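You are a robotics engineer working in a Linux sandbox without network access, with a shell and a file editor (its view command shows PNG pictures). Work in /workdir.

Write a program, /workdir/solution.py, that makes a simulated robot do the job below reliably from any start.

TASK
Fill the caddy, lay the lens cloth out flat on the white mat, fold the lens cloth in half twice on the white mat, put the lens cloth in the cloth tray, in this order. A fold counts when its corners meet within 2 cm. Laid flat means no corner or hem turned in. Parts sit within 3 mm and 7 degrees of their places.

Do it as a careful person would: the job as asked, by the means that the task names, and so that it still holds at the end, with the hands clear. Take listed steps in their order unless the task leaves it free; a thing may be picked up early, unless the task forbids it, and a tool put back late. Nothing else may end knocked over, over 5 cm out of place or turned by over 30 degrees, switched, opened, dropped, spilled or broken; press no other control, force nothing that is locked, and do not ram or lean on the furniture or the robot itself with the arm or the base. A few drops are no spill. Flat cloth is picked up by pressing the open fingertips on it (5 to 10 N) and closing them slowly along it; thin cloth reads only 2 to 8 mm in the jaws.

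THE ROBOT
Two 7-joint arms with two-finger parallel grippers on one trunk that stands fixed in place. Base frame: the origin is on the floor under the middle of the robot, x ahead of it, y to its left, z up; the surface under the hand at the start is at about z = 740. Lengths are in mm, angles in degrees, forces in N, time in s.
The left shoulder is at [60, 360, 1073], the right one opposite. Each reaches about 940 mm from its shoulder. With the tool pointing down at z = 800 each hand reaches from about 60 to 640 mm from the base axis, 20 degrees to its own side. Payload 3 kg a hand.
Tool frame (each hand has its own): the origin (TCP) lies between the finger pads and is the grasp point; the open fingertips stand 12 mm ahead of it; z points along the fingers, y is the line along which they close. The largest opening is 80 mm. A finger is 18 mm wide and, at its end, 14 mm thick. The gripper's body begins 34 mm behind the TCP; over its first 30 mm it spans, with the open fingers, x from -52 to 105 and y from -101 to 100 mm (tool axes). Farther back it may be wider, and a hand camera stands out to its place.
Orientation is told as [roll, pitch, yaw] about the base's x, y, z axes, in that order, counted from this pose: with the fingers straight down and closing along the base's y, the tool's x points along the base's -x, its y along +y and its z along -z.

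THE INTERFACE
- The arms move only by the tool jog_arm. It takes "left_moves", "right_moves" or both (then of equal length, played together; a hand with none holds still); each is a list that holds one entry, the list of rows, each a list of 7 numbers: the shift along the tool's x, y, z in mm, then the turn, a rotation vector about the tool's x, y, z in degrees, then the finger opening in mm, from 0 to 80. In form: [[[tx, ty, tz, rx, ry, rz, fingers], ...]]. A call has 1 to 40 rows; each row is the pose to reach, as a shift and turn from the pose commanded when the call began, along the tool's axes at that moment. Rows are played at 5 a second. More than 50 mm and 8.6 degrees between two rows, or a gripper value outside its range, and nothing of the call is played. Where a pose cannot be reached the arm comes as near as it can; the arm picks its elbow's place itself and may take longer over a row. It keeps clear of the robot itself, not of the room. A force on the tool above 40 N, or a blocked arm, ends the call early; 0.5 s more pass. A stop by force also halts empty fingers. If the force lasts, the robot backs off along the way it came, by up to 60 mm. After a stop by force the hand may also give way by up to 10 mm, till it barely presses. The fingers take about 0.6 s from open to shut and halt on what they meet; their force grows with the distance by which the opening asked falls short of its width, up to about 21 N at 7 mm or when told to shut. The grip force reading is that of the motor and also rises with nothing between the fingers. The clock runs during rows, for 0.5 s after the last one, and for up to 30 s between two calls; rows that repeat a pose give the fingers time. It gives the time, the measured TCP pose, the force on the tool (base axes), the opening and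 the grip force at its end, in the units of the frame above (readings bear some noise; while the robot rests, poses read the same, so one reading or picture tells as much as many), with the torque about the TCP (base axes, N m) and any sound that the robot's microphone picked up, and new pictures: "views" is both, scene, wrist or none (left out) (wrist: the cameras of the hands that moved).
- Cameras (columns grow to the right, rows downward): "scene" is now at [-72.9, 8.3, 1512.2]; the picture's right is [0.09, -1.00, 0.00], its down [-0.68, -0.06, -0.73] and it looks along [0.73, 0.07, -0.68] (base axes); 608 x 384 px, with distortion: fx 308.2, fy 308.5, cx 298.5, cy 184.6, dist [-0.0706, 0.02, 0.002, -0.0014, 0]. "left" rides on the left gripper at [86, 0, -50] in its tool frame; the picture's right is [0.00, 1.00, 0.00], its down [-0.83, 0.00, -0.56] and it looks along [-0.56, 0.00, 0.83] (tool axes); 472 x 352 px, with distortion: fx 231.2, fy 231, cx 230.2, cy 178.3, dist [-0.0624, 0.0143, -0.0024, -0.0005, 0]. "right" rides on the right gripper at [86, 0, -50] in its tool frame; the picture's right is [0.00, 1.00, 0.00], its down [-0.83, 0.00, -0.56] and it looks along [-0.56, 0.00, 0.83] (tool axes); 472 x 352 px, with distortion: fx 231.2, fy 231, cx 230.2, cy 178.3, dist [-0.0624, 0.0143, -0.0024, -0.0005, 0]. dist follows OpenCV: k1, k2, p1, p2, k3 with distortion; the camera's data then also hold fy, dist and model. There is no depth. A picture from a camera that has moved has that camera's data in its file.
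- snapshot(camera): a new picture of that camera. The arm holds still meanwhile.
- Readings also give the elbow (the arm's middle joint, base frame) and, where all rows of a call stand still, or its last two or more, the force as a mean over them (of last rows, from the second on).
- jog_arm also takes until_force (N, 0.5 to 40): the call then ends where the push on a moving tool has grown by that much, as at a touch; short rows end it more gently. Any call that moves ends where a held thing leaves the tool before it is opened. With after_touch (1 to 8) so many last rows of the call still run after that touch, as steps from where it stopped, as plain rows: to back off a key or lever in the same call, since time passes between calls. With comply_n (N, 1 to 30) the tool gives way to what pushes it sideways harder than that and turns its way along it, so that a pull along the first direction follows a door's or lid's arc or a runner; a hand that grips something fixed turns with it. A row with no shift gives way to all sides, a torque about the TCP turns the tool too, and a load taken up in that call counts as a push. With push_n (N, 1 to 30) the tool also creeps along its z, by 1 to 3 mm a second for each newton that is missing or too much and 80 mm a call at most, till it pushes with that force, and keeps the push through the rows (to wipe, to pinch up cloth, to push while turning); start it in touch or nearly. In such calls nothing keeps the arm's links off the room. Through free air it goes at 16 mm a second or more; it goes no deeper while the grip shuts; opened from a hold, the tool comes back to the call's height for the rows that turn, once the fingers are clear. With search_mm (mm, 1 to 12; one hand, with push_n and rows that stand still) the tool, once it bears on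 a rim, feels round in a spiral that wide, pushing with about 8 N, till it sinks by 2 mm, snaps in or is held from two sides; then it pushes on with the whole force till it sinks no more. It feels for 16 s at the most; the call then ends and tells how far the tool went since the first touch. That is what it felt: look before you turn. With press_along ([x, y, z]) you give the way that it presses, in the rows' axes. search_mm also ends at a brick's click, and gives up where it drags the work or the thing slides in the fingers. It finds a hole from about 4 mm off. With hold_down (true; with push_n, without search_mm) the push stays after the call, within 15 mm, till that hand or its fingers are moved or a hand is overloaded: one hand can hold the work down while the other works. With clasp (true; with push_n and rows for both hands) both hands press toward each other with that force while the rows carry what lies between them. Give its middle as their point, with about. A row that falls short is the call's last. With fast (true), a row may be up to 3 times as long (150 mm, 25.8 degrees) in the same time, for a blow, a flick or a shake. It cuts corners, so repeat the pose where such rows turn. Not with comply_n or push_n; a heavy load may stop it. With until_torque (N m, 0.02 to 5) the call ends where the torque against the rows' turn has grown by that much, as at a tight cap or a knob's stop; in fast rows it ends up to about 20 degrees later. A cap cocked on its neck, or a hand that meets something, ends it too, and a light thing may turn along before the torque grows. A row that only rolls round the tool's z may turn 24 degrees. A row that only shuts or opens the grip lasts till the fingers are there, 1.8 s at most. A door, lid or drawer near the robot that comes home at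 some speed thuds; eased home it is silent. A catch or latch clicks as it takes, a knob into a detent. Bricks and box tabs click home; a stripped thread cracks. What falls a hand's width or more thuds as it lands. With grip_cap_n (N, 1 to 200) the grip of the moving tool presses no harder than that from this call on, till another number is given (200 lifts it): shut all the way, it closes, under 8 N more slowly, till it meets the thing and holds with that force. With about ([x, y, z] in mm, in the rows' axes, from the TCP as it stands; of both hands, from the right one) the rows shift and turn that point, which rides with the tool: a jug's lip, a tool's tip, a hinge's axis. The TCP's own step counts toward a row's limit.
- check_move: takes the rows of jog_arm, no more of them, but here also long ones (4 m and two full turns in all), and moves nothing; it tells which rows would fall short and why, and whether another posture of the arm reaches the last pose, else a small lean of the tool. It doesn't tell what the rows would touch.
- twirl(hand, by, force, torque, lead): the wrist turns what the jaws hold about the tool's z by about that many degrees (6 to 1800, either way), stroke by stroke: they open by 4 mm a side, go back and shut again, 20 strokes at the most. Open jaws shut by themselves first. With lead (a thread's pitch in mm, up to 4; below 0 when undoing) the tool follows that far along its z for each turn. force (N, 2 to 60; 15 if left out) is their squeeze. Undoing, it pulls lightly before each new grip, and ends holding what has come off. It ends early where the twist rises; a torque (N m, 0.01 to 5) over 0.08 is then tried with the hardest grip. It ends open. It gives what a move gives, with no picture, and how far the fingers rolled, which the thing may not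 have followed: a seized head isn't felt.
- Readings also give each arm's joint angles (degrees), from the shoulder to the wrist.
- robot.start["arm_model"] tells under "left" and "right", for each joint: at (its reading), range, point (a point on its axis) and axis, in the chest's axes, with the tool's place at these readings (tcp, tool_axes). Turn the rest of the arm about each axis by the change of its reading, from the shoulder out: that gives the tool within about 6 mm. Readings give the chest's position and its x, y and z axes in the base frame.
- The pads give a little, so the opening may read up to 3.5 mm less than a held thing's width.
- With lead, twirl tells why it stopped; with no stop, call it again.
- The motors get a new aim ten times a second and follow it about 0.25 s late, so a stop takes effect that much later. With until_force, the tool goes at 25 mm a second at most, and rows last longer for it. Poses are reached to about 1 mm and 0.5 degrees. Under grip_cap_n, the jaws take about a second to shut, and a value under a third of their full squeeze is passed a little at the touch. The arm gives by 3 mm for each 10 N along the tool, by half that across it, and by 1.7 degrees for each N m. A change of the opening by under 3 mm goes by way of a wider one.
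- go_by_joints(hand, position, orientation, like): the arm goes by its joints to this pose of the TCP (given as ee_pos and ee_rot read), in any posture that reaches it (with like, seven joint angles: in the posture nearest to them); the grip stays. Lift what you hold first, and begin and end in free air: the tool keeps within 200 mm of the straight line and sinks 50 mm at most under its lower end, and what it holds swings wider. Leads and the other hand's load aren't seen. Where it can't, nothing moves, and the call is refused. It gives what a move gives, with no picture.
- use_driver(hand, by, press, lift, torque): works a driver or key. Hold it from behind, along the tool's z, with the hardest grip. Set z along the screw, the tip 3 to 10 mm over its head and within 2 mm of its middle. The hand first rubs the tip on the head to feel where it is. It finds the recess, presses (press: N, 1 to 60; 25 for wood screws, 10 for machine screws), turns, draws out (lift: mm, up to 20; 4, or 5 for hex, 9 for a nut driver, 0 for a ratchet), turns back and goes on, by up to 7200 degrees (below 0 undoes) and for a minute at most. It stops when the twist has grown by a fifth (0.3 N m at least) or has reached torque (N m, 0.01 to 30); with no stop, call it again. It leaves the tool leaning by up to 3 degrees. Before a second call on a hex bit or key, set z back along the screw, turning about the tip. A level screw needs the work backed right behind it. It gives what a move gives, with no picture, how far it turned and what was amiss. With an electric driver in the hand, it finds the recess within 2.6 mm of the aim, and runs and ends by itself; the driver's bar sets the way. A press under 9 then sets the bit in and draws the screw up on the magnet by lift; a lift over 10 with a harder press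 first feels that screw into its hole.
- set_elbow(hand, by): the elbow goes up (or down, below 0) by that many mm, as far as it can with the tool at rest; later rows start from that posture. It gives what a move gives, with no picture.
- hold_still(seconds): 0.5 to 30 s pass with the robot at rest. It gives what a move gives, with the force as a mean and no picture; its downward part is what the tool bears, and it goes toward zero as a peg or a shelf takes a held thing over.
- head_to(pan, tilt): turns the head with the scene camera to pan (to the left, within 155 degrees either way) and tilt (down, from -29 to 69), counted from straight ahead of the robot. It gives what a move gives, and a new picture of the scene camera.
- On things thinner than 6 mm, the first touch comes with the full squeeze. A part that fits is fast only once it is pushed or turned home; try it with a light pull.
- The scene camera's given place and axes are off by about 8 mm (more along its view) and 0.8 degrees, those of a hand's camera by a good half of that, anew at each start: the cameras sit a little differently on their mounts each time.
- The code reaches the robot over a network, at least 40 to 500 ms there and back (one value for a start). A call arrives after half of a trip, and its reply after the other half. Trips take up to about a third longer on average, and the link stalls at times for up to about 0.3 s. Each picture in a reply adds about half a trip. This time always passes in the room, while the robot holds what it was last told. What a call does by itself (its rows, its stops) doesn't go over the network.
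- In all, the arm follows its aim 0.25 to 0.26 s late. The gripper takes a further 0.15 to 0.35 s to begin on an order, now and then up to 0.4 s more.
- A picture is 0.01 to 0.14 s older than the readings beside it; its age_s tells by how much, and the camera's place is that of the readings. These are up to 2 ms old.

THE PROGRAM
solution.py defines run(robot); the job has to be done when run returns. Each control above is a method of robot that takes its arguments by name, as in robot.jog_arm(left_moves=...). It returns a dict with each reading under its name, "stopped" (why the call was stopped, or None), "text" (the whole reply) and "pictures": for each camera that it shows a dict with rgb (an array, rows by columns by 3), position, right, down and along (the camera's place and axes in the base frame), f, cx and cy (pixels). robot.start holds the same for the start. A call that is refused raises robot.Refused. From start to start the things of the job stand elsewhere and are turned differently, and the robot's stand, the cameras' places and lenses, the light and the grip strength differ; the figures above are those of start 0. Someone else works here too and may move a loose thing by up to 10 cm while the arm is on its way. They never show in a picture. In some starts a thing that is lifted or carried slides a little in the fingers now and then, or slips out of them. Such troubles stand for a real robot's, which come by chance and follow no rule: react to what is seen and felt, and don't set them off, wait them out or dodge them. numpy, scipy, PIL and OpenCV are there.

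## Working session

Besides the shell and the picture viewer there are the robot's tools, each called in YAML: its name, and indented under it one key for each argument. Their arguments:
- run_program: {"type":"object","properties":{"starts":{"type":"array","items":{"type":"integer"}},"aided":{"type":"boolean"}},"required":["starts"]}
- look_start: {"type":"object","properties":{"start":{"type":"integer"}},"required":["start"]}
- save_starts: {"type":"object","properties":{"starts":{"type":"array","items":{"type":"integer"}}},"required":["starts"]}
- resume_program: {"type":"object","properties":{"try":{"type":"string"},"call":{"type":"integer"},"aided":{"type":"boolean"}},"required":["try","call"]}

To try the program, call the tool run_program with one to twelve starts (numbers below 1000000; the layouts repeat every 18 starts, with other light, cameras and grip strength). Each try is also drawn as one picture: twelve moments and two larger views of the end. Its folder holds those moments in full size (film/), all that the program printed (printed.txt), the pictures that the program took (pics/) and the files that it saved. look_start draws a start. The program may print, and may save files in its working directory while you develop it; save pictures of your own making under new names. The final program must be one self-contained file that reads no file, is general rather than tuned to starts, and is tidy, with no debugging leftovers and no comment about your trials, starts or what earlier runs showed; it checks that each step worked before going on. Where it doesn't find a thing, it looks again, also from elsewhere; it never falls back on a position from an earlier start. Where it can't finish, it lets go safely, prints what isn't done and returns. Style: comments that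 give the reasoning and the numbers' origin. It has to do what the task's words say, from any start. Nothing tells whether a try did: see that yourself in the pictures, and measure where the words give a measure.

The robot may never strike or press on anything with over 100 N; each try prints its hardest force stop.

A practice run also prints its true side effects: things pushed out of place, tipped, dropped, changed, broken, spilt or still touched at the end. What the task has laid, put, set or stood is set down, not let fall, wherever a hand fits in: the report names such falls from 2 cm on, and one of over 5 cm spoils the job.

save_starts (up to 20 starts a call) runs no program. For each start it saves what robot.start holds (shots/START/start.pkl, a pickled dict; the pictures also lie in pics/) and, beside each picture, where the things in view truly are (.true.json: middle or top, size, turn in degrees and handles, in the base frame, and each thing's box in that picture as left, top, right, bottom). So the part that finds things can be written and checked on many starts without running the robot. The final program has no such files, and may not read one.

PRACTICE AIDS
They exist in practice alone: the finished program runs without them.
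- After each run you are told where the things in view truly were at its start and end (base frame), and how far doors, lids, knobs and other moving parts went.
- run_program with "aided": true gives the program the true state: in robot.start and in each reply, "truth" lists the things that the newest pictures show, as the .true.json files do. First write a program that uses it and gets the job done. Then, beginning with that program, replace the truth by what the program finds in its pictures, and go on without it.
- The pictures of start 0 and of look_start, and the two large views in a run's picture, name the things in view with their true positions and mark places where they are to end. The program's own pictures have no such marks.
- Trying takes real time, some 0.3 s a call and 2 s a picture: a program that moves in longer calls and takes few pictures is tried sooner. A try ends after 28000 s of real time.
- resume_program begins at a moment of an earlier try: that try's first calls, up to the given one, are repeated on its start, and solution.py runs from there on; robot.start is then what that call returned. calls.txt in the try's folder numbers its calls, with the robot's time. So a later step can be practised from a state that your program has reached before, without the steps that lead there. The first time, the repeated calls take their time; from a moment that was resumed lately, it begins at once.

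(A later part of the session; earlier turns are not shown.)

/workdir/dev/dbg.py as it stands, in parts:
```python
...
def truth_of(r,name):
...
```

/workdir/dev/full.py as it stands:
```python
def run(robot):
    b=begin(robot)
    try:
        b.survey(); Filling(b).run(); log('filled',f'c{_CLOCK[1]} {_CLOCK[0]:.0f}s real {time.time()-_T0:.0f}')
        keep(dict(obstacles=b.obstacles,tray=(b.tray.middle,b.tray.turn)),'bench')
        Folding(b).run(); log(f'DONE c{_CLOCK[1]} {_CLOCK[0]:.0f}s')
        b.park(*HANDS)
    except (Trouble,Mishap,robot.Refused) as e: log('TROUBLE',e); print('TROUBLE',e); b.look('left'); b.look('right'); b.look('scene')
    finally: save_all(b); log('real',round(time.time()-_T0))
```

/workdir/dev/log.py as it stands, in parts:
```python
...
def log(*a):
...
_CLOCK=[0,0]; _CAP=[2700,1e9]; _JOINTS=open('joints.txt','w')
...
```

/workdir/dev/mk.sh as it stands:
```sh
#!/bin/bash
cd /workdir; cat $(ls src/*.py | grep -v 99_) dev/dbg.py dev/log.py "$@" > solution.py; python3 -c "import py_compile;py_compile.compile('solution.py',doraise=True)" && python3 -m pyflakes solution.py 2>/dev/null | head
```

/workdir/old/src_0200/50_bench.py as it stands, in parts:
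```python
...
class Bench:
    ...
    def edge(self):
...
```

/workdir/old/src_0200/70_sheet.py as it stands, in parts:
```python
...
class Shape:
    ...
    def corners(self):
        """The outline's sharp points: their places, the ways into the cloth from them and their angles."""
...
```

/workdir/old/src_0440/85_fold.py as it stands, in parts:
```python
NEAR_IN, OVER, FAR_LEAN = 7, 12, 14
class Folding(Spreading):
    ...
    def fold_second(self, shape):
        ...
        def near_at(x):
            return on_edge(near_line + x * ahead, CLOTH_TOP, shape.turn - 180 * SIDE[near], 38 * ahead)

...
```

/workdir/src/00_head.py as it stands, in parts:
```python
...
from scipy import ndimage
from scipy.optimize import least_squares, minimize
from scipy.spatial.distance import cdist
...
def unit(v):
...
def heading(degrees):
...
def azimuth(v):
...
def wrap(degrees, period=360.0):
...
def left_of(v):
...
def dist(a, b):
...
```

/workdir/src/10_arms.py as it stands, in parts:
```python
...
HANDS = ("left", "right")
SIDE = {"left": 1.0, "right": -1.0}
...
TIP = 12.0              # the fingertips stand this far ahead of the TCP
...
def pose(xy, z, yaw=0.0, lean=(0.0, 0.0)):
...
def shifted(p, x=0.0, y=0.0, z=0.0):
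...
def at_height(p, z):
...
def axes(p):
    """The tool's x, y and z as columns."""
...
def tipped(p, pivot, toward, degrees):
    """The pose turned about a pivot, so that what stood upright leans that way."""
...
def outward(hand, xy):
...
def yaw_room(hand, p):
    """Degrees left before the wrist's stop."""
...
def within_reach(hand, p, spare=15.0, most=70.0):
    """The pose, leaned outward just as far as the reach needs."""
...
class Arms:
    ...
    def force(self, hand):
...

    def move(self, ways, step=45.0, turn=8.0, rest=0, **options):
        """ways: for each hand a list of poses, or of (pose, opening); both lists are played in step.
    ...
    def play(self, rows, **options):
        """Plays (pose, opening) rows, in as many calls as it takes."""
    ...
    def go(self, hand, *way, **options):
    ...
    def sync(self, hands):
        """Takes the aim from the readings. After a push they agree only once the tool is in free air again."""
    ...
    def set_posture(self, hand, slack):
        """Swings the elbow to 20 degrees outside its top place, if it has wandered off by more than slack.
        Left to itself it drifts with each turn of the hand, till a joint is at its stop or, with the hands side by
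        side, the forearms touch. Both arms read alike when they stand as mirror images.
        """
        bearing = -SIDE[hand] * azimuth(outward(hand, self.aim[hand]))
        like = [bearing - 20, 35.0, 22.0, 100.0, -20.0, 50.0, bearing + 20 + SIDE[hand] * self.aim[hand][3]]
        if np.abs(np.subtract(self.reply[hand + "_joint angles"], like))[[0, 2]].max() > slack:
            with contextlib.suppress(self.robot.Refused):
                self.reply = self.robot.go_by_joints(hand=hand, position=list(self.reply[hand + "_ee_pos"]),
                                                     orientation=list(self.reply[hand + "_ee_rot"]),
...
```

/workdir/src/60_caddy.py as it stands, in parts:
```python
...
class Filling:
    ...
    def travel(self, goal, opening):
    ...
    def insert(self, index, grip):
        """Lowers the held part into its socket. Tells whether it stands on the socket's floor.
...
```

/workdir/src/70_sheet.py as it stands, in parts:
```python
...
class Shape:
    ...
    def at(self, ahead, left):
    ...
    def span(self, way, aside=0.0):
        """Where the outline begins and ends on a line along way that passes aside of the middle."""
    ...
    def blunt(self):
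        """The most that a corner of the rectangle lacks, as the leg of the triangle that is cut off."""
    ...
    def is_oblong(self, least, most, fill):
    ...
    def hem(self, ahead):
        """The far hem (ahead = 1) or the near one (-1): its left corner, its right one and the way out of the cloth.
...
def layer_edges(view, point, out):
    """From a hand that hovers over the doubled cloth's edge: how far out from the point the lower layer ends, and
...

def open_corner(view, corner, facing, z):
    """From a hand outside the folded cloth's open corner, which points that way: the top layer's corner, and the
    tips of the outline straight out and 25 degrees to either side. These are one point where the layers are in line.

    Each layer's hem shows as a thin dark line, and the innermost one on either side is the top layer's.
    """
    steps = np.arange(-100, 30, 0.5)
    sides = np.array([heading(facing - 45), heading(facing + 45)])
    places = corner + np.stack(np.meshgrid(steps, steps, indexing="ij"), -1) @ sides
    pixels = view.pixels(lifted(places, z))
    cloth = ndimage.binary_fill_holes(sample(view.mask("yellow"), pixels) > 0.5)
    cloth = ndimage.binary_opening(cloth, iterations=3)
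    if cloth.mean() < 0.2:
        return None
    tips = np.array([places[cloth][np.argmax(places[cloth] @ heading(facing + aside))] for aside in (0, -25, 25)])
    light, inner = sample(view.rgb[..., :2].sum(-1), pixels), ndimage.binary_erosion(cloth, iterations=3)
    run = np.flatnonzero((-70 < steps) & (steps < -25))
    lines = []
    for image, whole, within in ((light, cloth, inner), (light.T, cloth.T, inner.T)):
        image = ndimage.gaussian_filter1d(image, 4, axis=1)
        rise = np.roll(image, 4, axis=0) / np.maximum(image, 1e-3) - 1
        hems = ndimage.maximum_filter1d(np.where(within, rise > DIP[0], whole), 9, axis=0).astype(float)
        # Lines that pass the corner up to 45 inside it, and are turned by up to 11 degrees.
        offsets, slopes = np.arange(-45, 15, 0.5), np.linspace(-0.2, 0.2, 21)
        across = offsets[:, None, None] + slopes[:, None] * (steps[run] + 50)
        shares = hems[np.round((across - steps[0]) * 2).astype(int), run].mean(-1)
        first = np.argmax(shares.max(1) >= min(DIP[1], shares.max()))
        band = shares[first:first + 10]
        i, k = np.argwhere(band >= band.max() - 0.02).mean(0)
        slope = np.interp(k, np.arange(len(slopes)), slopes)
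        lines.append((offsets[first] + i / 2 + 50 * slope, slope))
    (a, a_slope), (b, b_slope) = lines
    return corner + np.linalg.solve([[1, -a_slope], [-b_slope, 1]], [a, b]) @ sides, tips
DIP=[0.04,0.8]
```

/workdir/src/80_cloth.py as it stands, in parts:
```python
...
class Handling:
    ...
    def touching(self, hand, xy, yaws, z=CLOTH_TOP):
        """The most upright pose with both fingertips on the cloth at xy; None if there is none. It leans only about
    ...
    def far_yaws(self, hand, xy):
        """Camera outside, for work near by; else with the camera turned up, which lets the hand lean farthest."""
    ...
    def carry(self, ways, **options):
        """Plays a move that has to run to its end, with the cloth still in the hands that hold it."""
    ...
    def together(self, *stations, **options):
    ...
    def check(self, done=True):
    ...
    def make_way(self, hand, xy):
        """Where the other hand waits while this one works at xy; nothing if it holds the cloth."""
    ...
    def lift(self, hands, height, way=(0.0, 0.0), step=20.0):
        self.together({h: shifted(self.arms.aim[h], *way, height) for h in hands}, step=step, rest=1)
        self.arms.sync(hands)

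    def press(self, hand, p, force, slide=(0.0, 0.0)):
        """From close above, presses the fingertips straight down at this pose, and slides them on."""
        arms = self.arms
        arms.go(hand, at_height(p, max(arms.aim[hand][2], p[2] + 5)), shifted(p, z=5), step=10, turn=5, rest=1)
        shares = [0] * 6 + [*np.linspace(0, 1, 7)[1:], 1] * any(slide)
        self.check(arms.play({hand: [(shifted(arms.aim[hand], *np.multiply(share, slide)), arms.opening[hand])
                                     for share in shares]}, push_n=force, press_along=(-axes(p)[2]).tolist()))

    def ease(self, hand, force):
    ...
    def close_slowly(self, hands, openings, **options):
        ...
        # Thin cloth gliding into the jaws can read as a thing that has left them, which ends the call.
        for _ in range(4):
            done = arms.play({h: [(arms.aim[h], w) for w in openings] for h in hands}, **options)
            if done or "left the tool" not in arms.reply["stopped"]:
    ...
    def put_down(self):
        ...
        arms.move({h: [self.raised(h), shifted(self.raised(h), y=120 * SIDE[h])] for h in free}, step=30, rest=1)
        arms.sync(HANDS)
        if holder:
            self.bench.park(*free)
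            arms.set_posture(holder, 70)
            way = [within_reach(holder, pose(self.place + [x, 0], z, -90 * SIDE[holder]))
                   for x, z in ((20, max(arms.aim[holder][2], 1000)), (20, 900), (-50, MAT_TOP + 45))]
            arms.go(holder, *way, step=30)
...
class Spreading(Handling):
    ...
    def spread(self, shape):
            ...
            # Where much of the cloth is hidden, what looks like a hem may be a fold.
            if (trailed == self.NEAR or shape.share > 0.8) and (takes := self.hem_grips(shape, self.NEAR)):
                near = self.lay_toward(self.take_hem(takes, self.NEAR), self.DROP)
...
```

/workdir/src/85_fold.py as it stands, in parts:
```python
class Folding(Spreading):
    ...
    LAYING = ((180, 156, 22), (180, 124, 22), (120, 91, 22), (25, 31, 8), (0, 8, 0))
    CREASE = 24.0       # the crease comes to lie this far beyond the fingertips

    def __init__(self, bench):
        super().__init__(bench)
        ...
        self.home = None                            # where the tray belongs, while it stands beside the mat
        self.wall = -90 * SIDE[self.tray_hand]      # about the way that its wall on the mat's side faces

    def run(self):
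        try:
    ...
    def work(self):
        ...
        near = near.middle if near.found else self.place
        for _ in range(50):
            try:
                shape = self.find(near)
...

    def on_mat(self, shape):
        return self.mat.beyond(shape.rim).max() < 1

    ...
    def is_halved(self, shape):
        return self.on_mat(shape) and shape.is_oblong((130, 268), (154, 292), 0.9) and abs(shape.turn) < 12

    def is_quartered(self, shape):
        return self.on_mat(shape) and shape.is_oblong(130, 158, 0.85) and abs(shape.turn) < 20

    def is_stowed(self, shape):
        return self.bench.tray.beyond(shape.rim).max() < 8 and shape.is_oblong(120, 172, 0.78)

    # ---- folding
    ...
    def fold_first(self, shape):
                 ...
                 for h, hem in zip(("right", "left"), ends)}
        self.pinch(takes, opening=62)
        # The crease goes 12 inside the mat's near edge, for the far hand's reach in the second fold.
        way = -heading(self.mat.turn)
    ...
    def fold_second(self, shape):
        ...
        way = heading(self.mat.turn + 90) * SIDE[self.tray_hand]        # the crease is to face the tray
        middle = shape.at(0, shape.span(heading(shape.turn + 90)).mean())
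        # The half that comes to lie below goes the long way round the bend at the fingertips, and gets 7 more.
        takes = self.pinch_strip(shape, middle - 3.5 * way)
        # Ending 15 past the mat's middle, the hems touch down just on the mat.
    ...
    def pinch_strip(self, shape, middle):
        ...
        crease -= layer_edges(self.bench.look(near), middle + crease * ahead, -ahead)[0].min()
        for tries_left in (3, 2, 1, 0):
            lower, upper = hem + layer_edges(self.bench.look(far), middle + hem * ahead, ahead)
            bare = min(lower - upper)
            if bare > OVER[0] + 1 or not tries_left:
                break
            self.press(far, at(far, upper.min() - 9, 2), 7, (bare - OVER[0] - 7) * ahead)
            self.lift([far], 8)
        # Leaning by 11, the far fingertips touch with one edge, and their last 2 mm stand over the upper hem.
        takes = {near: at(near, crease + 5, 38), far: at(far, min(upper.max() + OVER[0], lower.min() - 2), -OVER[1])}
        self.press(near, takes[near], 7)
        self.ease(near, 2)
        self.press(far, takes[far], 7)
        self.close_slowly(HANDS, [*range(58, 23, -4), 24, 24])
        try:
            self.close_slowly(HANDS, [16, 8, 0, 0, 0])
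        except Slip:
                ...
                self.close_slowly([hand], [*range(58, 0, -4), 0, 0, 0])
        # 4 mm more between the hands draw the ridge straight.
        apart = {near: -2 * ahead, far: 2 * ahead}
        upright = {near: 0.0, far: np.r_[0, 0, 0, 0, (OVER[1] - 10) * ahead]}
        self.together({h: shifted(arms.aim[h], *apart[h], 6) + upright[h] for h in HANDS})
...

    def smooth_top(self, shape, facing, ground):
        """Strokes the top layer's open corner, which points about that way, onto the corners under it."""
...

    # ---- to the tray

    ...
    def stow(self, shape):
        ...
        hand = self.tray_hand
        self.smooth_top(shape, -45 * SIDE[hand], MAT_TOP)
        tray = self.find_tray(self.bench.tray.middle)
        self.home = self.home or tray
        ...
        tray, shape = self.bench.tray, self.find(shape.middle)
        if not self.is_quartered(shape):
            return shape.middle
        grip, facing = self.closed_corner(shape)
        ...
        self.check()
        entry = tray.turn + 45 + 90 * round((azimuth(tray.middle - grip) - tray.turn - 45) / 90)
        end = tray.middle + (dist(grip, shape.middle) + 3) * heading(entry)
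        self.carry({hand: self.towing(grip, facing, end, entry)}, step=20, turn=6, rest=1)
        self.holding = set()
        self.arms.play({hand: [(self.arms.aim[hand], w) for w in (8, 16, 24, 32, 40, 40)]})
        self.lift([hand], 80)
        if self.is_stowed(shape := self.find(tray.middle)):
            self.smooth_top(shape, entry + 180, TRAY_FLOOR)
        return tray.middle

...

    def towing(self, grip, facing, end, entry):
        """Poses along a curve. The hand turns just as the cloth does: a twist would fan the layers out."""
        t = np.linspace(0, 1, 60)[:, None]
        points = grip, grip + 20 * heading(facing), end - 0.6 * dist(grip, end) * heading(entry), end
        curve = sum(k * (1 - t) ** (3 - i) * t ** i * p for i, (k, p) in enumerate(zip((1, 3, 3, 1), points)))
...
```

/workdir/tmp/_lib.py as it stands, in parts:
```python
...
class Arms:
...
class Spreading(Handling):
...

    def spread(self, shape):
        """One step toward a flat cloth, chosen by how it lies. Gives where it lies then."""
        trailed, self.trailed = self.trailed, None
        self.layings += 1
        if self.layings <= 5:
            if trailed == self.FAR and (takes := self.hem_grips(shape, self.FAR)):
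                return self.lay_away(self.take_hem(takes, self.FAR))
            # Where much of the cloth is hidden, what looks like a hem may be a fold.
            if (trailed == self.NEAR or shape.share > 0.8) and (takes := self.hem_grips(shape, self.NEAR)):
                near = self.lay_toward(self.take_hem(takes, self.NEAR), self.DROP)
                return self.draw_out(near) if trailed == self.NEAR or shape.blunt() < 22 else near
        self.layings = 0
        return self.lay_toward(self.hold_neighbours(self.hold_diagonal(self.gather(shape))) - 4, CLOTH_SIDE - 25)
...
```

View /workdir/tmp/a.png

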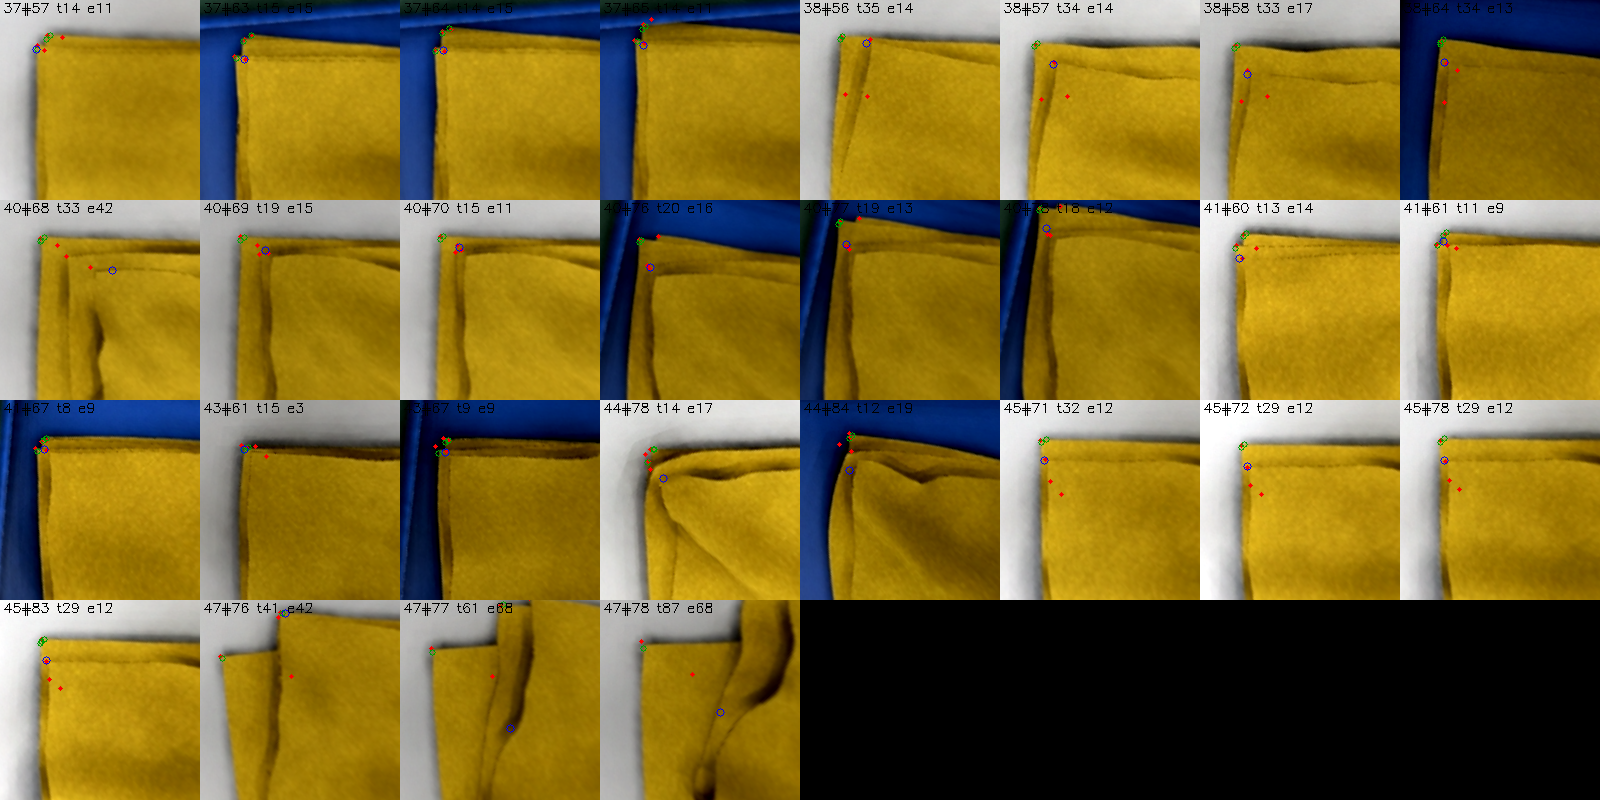

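```bash
cd /workdir && python3 - <<'E'
def edit(p,*pairs):
    s=open(p).read()
    for a,b in zip(pairs[::2],pairs[1::2]):
        assert s.count(a)==1,(p,a,s.count(a)); s=s.replace(a,b)
    open(p,'w').write(s)
open('dev/ed.py','w').write('''def edit(p,*pairs):
    s=open(p).read()
    for a,b in zip(pairs[::2],pairs[1::2]):
        assert s.count(a)==1,(p,a,s.count(a)); s=s.replace(a,b)
    open(p,'w').write(s)
''')
s=open('src/70_sheet.py').read(); i=s.index('def open_corner')
open('src/70_sheet.py','w').write(s[:i]+'''def open_corner(view, corner, facing, z):
    """From a hand outside the folded cloth's open corner, which points that way: the top layer's corner, and the
    outline's tips straight out and 25 degrees to either side. With the layers in line all these are one point.

    Each hem casts a thin shadow, and the innermost one along either side is the top layer's.
    """
    steps = np.arange(-100, 30, 0.5)
    sides = np.array([heading(facing - 45), heading(facing + 45)])
    places = corner + np.stack(np.meshgrid(steps, steps, indexing="ij"), -1) @ sides
    pixels = view.pixels(lifted(places, z))
    cloth = ndimage.binary_opening(ndimage.binary_fill_holes(sample(view.mask("yellow"), pixels) > 0.5), iterations=3)
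    if cloth.mean() < 0.2:
        return None
    tips = np.array([places[cloth][np.argmax(places[cloth] @ heading(facing + aside))] for aside in (0, -25, 25)])
    light, inner = sample(view.rgb[..., :2].sum(-1), pixels), ndimage.binary_erosion(cloth, iterations=3)
    # Lines are tried from 25 to 70 behind the corner, up to 45 inside it and turned by up to 11 degrees.
    run = np.flatnonzero((-70 < steps) & (steps < -25))
    offsets, slopes = np.arange(-45, 15, 0.5), np.linspace(-0.2, 0.2, 21)
    across = np.round((offsets[:, None, None] + slopes[:, None] * (steps[run] + 50) - steps[0]) * 2).astype(int)
    lines = []
    for image, whole, within in ((light, cloth, inner), (light.T, cloth.T, inner.T)):
        # Going inward over a hem, the light rises by 4 % within 2 mm; over a wrinkle it changes more gently.
        image = ndimage.gaussian_filter1d(image, 4, axis=1)
        hems = np.where(within, np.roll(image, 4, axis=0) > 1.04 * image, whole)
        shares = ndimage.maximum_filter1d(hems, 9, axis=0)[across, run].mean(-1)
        first = np.argmax(shares.max(1) >= min(0.8, shares.max()))
        band = shares[first:first + 10]
        i, k = np.argwhere(band >= band.max() - 0.02).T
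        slope = slopes[k].mean()
        lines.append((offsets[first + i].mean() + 50 * slope, slope))
    (a, a_slope), (b, b_slope) = lines
    return corner + np.linalg.solve([[1, -a_slope], [-b_slope, 1]], [a, b]) @ sides, tips
''')
edit('src/00_head.py','least_squares, minimize','least_squares')
edit('src/10_arms.py','''    def move(self, ways''','''    def torque(self, hand):
        return np.array(self.reply[hand + "_torque"], float)

    def move(self, ways''',
'''side, the forearms touch. Both arms read alike when they stand as mirror images.
        """
''','''side, the forearms touch. Both arms read alike when they stand as mirror images. An arm that has been
        stretched straight does not bend again by itself, so that one is drawn in as well.
        """
        angles, position = self.reply[hand + "_joint angles"], np.array(self.reply[hand + "_ee_pos"], float)
        straight = angles[3] < 20
        position[:2] -= 100 * straight * outward(hand, position)
''',
'''        if np.abs(np.subtract(self.reply[hand + "_joint angles"], like))[[0, 2]].max() > slack:''',
'''        if straight or np.abs(np.subtract(angles, like))[[0, 2]].max() > slack:''',
'position=list(self.reply[hand + "_ee_pos"])','position=position.tolist()')
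edit('src/80_cloth.py',
'''        self.together({h: shifted(self.arms.aim[h], *way, height) for h in hands}, step=step, rest=1)
''','''        self.together({h: within_reach(h, shifted(self.arms.aim[h], *way, height), 0) for h in hands},
                      step=step, rest=1)
''',
'''    def press(self, hand, p, force, slide=(0.0, 0.0)):
        """From close above, presses the fingertips straight down at this pose, and slides them on."""
        arms = self.arms
        arms.go(hand, at_height(p, max(arms.aim[hand][2], p[2] + 5)), shifted(p, z=5), step=10, turn=5, rest=1)
        shares = [0] * 6 + [*np.linspace(0, 1, 7)[1:], 1] * any(slide)
        self.check(arms.play({hand: [(shifted(arms.aim[hand], *np.multiply(share, slide)), arms.opening[hand])
                                     for share in shares]}, push_n=force, press_along=(-axes(p)[2]).tolist()))
''','''    def push(self, hand, way, force):
        """Plays these poses while the hand presses straight down."""
        self.check(self.arms.play({hand: [(p, self.arms.opening[hand]) for p in way]}, push_n=force,
                                  press_along=(-axes(way[0])[2]).tolist()))

    def press(self, hand, p, force):
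        """From close above, presses the fingertips on the cloth at this pose."""
        arms = self.arms
        arms.go(hand, at_height(p, max(arms.aim[hand][2], p[2] + 5)), shifted(p, z=5), step=10, turn=5, rest=1)
        self.push(hand, [arms.aim[hand]] * 6, force)

    def press_evenly(self, hand, p, force):
        """Presses, and rolls the hand till both fingertips bear alike. Under a degree of tilt takes all the load
        off one of them (0.3 N m a degree). That one slips, and the pinch comes off its line."""
        self.press(hand, p, force)
        for _ in range(6):
            p = self.arms.aim[hand]
            tip, across = TIP * axes(p)[:, 2], unit(axes(p)[:2, 1])
            uneven = (np.cross(tip, self.arms.force(hand)) / 1000 - self.arms.torque(hand))[:2] @ left_of(across)
            if abs(uneven) < 0.06:
                break
            self.push(hand, [tipped(p, p[:3] + tip, -across, np.clip(2.5 * uneven, -0.6, 0.6))] * 3, force)

    def stroke(self, hand, by, force):
        """Slides a pressing hand along the table."""
        self.push(hand, [shifted(self.arms.aim[hand], *(min(step / 6, 1) * by)) for step in range(1, 8)], force)
''',
'''        for _ in range(4):
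            done = arms.play''','''        for _ in range(12):
            done = arms.play''',
'''        arms.sync(HANDS)
        if holder:
            self.bench.park(*free)
            arms.set_posture(holder, 70)
''','''        arms.sync(HANDS)
        for hand in HANDS:
            arms.set_posture(hand, 70)
        if holder:
            self.bench.park(*free)
''',
'''            if (trailed == self.NEAR or shape.share > 0.8) and (takes := self.hem_grips(shape, self.NEAR)):''',
'''            if shape.share > (0.55 if trailed == self.NEAR else 0.8) and (takes := self.hem_grips(shape, self.NEAR)):''')
s=open('src/85_fold.py').read()
i,j=s.index('    def smooth_top'),s.index('    # ---- to the tray')
s=s[:i]+'''    def corners_meet(self, shape, facing, ground, strokes=0):
        """Checks the open corner, which points about that way, from close by. A top layer that has fallen short is
        stroked toward the corners under it, so many times at most."""
        facing -= wrap(facing - shape.turn - 45, 90)
        out = heading(facing)
        corner = shape.corner(out)
        # From outside the corner the camera sees each layer's edge.
        looks = [(h, within_reach(h, pose(corner - 5 * out, ground + 88, facing + end))) for h in HANDS
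                 for end in (-540, -180, 180)]
        hand, look = min(looks, key=lambda c: np.linalg.norm(c[1][4:]) + 5 * max(-yaw_room(*c), 0))
        for strokes_left in range(strokes, -1, -1):
            self.travel({**self.make_way(hand, corner), hand: look}, {hand: 80})
            seen = open_corner(self.bench.look(hand), corner, facing, ground + 3)
            if seen is None or cdist(seen[1], seen[1]).max() > 18:
                return False
            top, tips = seen
            short = cdist([top], tips).max()
            start = self.touching(hand, top - 30 * out, [look[3], *self.far_yaws(hand, top)], ground + 10)
            if not (strokes_left and 14 < short < 45) or start is None:
                return short < 20
            self.come_down({hand: start}, 10, short=12)
            self.press(hand, start, 3)
            self.stroke(hand, tips.mean(0) - 5 * out - top, 3)
            self.lift([hand], 30)

'''+s[j:]
open('src/85_fold.py','w').write(s)
edit('src/85_fold.py',
'''        return self.on_mat(shape) and shape.is_oblong((130, 268), (154, 292), 0.9) and abs(shape.turn) < 12
''','''        """Layers that are out of line make the strip longer than the cloth's side, and blunt its corners."""
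        return (self.on_mat(shape) and shape.is_oblong((133, 268), (150, 285), 0.9) and shape.blunt() < 20
                and abs(shape.turn) < 12)
''',
'''        return self.on_mat(shape) and shape.is_oblong(130, 158, 0.85) and abs(shape.turn) < 20
''','''        """The lower half's corners may be hidden, but if it lies askew, the outline is off a quarter's size."""
        return (self.on_mat(shape) and shape.is_oblong(136, 151, 0.85) and abs(shape.turn) < 20
                and self.corners_meet(shape, -45 * SIDE[self.tray_hand], MAT_TOP, strokes=2))
''',
'''        return self.bench.tray.beyond(shape.rim).max() < 8 and shape.is_oblong(120, 172, 0.78)
''','''        return (self.bench.tray.beyond(shape.rim).max() < 8 and shape.is_oblong(120, 172, 0.78)
                and self.corners_meet(shape, self.entry + 180, TRAY_FLOOR))
''',
'''        self.wall = -90 * SIDE[self.tray_hand]      # about the way that its wall on the mat's side faces
''','''        self.wall = -90 * SIDE[self.tray_hand]      # about the way that its wall on the mat's side faces
        self.entry = -self.wall                     # and the way that the cloth has come into it
''',
'''        self.pinch(takes, opening=62)
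''','''        # Should the fold go wrong, its upper hem is as good as one that has trailed, and it opens out by that.
        self.trailed, self.layings = self.FAR, 0
        self.come_down(takes, 62, short=5)
        for hand, take in takes.items():
            self.press_evenly(hand, take, 7.5)
        self.close_slowly(HANDS, [*range(58, 0, -4), 0, 0, 0])
''',
'''        middle = shape.at(0, shape.span(heading(shape.turn + 90)).mean())
''','''        middle = shape.at(0, shape.span(heading(shape.turn + 90)).mean())
        self.trailed = None
''',
'''        for tries_left in (3, 2, 1, 0):
            lower, upper = hem + layer_edges(self.bench.look(far), middle + hem * ahead, ahead)
            bare = min(lower - upper)
            if bare > OVER[0] + 1 or not tries_left:
                break
            self.press(far, at(far, upper.min() - 9, 2), 7, (bare - OVER[0] - 7) * ahead)
            self.lift([far], 8)
        # Leaning by 11, the far fingertips touch with one edge, and their last 2 mm stand over the upper hem.
        takes = {near: at(near, crease + 5, 38), far: at(far, min(upper.max() + OVER[0], lower.min() - 2), -OVER[1])}
        self.press(near, takes[near], 7)
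        self.ease(near, 2)
        self.press(far, takes[far], 7)
''','''        for tries_left in (3, 2, 1, 0):
            lower, upper = hem + layer_edges(self.bench.look(far), middle + hem * ahead, ahead)
            bare = lower - upper
            if bare.min() > 11 or bare.max() > 19 or not tries_left:
                break
            # About 5 of the stroke are lost before the hem follows.
            self.press_evenly(far, at(far, upper.min() - 9, 2), 7)
            self.stroke(far, (bare.mean() - 18) * ahead, 7)
            self.lift([far], 8)
        # Leaning by 18, the far fingertips touch with one edge, and their last 6 mm stand clear over the upper hem.
        takes = {near: at(near, crease + 5, 38), far: at(far, min(upper.max() + 11, lower.min() - 2), -18)}
        self.press(near, takes[near], 7)
        self.ease(near, 2)
        self.press_evenly(far, takes[far], 7)
''',
'''        # 4 mm more between the hands draw the ridge straight.
''','''        # 4 mm more between the hands draw the ridge straight; the far hand stands up to leave room for its palm.
''',
'(OVER[1] - 10) * ahead','8 * ahead',
'''        self.smooth_top(shape, -45 * SIDE[hand], MAT_TOP)
''','',
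'''        if not self.is_quartered(shape):
''','''        if not shape.is_oblong(120, 165, 0.8):
''',
'''        entry = tray.turn + 45 + 90 * round((azimuth(tray.middle - grip) - tray.turn - 45) / 90)
        end = tray.middle + (dist(grip, shape.middle) + 3) * heading(entry)
        self.carry({hand: self.towing(grip, facing, end, entry)}, step=20, turn=6, rest=1)
''','''        self.entry = tray.turn + 45 + 90 * round((azimuth(tray.middle - grip) - tray.turn - 45) / 90)
        end = tray.middle + (dist(grip, shape.middle) + 3) * heading(self.entry)
        self.carry({hand: self.towing(grip, facing, end)}, step=20, turn=6, rest=1)
''',
'''        if self.is_stowed(shape := self.find(tray.middle)):
            self.smooth_top(shape, entry + 180, TRAY_FLOOR)
''','',
'def towing(self, grip, facing, end, entry)','def towing(self, grip, facing, end)','dist(grip, end) * heading(entry), end','dist(grip, end) * heading(self.entry), end')
E
sed -n '30,50p;136,146p;220,230p;408,450p' src/60_caddy.py; cat dev/dbg.py | head -30; grep -n 'MOVED' dev/*.py | head -3
```

```text
                                         edge_match, tool)
        return (place - tool) @ tool_axes, tool_axes.T @ part_axes

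    def update(self, view):
        """Follows a slip. A single fit is soft along the camera's view, so only its change since the grip counts,
        and only where that moves the outline plainly."""
        place, part_axes, fit_place, fit_axes = self.first
        new_place, new_axes = self.fit(view)
        tool, tool_axes = view.tool[:3], axes(view.tool)
        fits = [(tool + tool_axes @ p, tool_axes @ a) for p, a in ((fit_place, fit_axes), (new_place, new_axes))]
        before, after = (view.pixels(self.part.points @ a.T + p) for p, a in fits)
        old, new = (float(whole_match(view, *outline(view, self.part, *fit)[1:])) for fit in fits)
        self.moved = (float(np.linalg.norm(after - before, axis=1).mean()), float(new / old))
        # Another background alone betters the fit by up to two thirds; after a true slip it is twice as good.
        if self.moved[0] > 6 and new > 1.9 * old:
            turn = new_axes @ fit_axes.T
            self.place, self.axes = new_place + turn @ (place - fit_place), turn @ part_axes


class Filling:
    """Stands the parts in their sockets, one by one."""
            return
        raise Trouble("the caddy was not found")

    def measure_caddy(self, view, rough, span, hiding):
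        """The rims stand out by 0.11 to 0.19 where the fit is right, and by under 0.07 elsewhere. Parts in the
        caddy hide and shade them, but then these show that it has stayed. None if it is not there."""
        caddy, contrast = fit_caddy(view, rough, span, hiding)
        self.found = contrast
        if contrast > 0.085:
            return caddy
        stayed = any(self.seated(i) and self.confirm(i, view) for i in range(len(self.parts)))
                and abs(part.place[2] - Caddy.FLOOR) < 3)

    def confirm(self, index, view):
        """Tells whether the picture shows the part down in its socket, rather than on the rim or not at all."""
        part, (socket, upright) = self.parts[index], self.seat(index)
        down, up = (nudged([view], part, socket + [0, 0, z], upright, np.eye(6)[:3], spread((1, 1), (1, 1), (2, 1)),
                           whole_match, socket) for z in (0, Caddy.RIM - Caddy.FLOOR))
        self.verdict = (down[0], up[0])
        # A part in its socket matches 1.3 to 1.9, an empty socket under 0.75.
        return down[0] > max(up[0], 0.95)

        """Lowers the held part into its socket. Tells whether it stands on the socket's floor.

        The sockets leave 1 mm a side, no more than the arm's own play. So the foot goes in tilted, with its low
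        edge well inside the rim; the slanting edge then centres it as a chamfer would.
        """
        part, arms, hand = self.parts[index], self.arms, self.hand
        self.note = []
        for tilt, inside, press in ((13, 3.0, 0.3), (15, 4.0, 1.5), (15, 5.0, 3.0)):
            view = self.bench.look(hand)
            grip.update(view)
            hiding = part.solids(*grip.placed(view.tool))
            hiding += [s for i, p in enumerate(self.parts) if self.seated(i) for s in p.solids(p.place, p.axes)]
            caddy = self.measure_caddy(view, self.caddy, 6, hiding)
            if caddy is None:
                self.caddy_lost = True
                return False
            self.move_caddy(caddy)
            socket, clear = lifted(self.caddy.socket(index), Caddy.RIM), arms.aim[hand]
            level = grip.plumb(clear, socket)
            if not part.is_round:
                level[3] += wrap(self.caddy.turn - azimuth(grip.placed(level)[1][:, 0]), 180)
                level = grip.plumb(level, socket)
            toward, edge, dip = self.entry(part, grip, level, tilt)

            def stage(back, depth, angle):
                # The tilted flank overhangs the foot's edge; back counts from the flank at the rim's height.
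                back += max(depth, 0) * np.tan(np.radians(angle))
                return shifted(tipped(level, edge, toward, angle), *(-back * toward), -depth)

            deep = Caddy.RIM - Caddy.FLOOR
            arms.go(hand, stage(inside, -10, tilt), stage(inside, -3, tilt), step=8, turn=5, rest=1)
            arms.go(hand, stage(inside, 1.5, tilt), stage(-press, 2.5, tilt), stage(-press, dip + 1.5, tilt),
                    stage(-press, dip + 3, 0), stage(0, deep + 4, 0), step=2, turn=2, until_force=7)
            self.note.append((self.found, self.caddy.middle, toward, arms.measured(hand)[2] - level[2] + deep))
            if not self.holds():
                return False
            # After a slide in the fingers the floor comes that much earlier than reckoned, but the rim comes 15.
            if arms.measured(hand)[2] < level[2] - deep + 5:
                return True
            arms.go(hand, shifted(arms.aim[hand], z=12), clear, step=8, turn=5, rest=3)
        return False

    def entry(self, part, grip, level, tilt):

# ---- development aids (never part of the final program)
import pickle, time
_T0=time.time()
def truth_of(r,name):
    for t in r.get('truth',[]) or []:
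        if t['name']==name: return t
def keep(obj,name):
    pickle.dump(obj,open(name+'.pkl','wb'))
def say(arms,tag,hands=HANDS):
    r=arms.reply
    print(f"[{r['clock']:.0f}s] {tag} "+' | '.join(f"{h[0]} {np.round(arms.measured(h),1).tolist()} w{arms.width(h)} F{r[h+'_force']}" for h in hands)+(f" STOP {r['stopped']}" if r['stopped'] else ''))
def tcloth(r,tag=''):
    t=truth_of(r,'lens cloth')
    if t: print('   CLOTH',tag,[[int(v) for v in c] for c in t['own_corners']],'top',t['top_z'],'open',t['lies_open'])
    return t
dev/cadlog.py:19:        if o is not None and dist(o,c)>2.5 and not near: log(f'   MOVED shot {v.shot}',t['name'],o,'->',c,'tilt',t.get('tilt'))
```

```bash
cd /workdir && python3 - <<'E'
import sys; sys.path.insert(0,'dev')
from ed import edit
edit('src/85_fold.py',
'''        for _ in range(50):
''','''        while self.arms.reply["clock"] < self.PATIENCE:
''',
'''    CREASE = 24.0       # the crease comes to lie this far beyond the fingertips
''','''    CREASE = 24.0       # the crease comes to lie this far beyond the fingertips
    PATIENCE = 2000.0   # seconds; enough to spread and fold the cloth five times over
''',
'''    def on_mat(self, shape):
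''','''    def spread(self, shape):
        """A tray that stands beside the mat would be in the way, so it is emptied and put back first."""
        if self.home is None:
            return super().spread(shape)
        if not self.on_mat(shape):
            self.gather(shape)
            self.put_down()
        self.return_tray()
        return self.place

    def on_mat(self, shape):
''')
edit('src/60_caddy.py',
'''        self.moved = (float(np.linalg.norm(after - before, axis=1).mean()), float(new / old))
''','','if self.moved[0] > 6 and','if np.linalg.norm(after - before, axis=1).mean() > 6 and',
'        self.found = contrast\n','','        self.verdict = (down[0], up[0])\n','','        self.note = []\n','',
'            self.note.append((self.found, self.caddy.middle, toward, arms.measured(hand)[2] - level[2] + deep))\n','')
E
cat > dev/b2.py <<'E'

_CAP[0]=1560
def ab(b,tag,full=False,cam='scene'):
    v=b.look(cam); t=truth_of({'truth':v.truth},'lens cloth')
    if not t: return log('AB',tag,'no truth')
    c=np.array(t['own_corners'],float)
    log(f'AB {tag} #{v.shot} c{_CLOCK[1]} {_CLOCK[0]:.0f}s x',c[:,0].astype(int).tolist(),'y',c[:,1].astype(int).tolist(),'z',(c[:,2]-742).astype(int).tolist(),'max',round(cdist(c,c).max()),*[f"{h[0]} w{b.arms.width(h)}" for h in HANDS if full])
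_oc=open_corner
def open_corner(view,corner,facing,z):
    r=_oc(view,corner,facing,z); t=truth_of({'truth':view.truth},'lens cloth')
    if t and r:
        c=np.array(t['own_corners'],float); l=turned(c[:,:2]-corner,45-facing)
        log(f'TOP shot {view.shot} c{_CLOCK[1]} corner {corner.round(1).tolist()} facing {facing:.1f} ground {z-3} i{c[:,2].argmax()} x',l[:,0].round().astype(int).tolist(),'y',l[:,1].round().astype(int).tolist(),'z',(c[:,2]-z+3).astype(int).tolist(),'max',round(cdist(c,c).max()),'est',round(cdist([r[0]],r[1]).max()),round(cdist(r[1],r[1]).max()))
    return r
def uneven(arms,h):
    p=arms.aim[h]; tip,across=TIP*axes(p)[:,2],unit(axes(p)[:2,1])
    return (np.cross(tip,arms.force(h))/1000-arms.torque(h))[:2]@left_of(across)
_pu=Handling.push; _U=[]
def _pu2(self,h,*a):
    _pu(self,h,*a); _U.append(f'{uneven(self.arms,h):+.2f}')
Handling.push=_pu2
_pe=Handling.press_evenly
def _pe2(self,h,*a):
    _U.clear(); _pe(self,h,*a); log('  EVEN',h,*_U,'F',self.arms.force(h)[2])
Handling.press_evenly=_pe2
_cs=Handling.close_slowly
def _cs2(self,hands,o,**k):
    if not k: log('  BEFORE',*[f'{h[0]} {uneven(self.arms,h):+.2f} F{self.arms.force(h)[2]}' for h in hands],f'{_CLOCK[0]:.0f}s')
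    _cs(self,hands,o,**k)
Handling.close_slowly=_cs2
_lr=Folding.lay_ridge; _IN=[False]
def _lr2(self,*a):
    self.bench.look(OTHER[self.near_hand]); ab(self.bench,'pinched',True); _IN[0]=True
    try: _lr(self,*a)
    finally: _IN[0]=False
    log(f'  laid {_CLOCK[0]:.0f}s')
Folding.lay_ridge=_lr2
_tg=Handling.together
def _tg2(self,*a,**k):
    _tg(self,*a,**k)
    if _IN[0] and self.holding and k.get('turn')==4: self.bench.look(OTHER[self.near_hand]); ab(self.bench,'hang' if len(a)==1 else 'down',True)
Handling.together=_tg2
E
cat > dev/c2.py <<'E'

_le=layer_edges
def layer_edges(*a):
    r=_le(*a); log('edges',r.round(1).tolist()); return r
E
dev/mk.sh dev/cl.py dev/b2.py dev/c2.py dev/full.py
```

```text
(no output)
```

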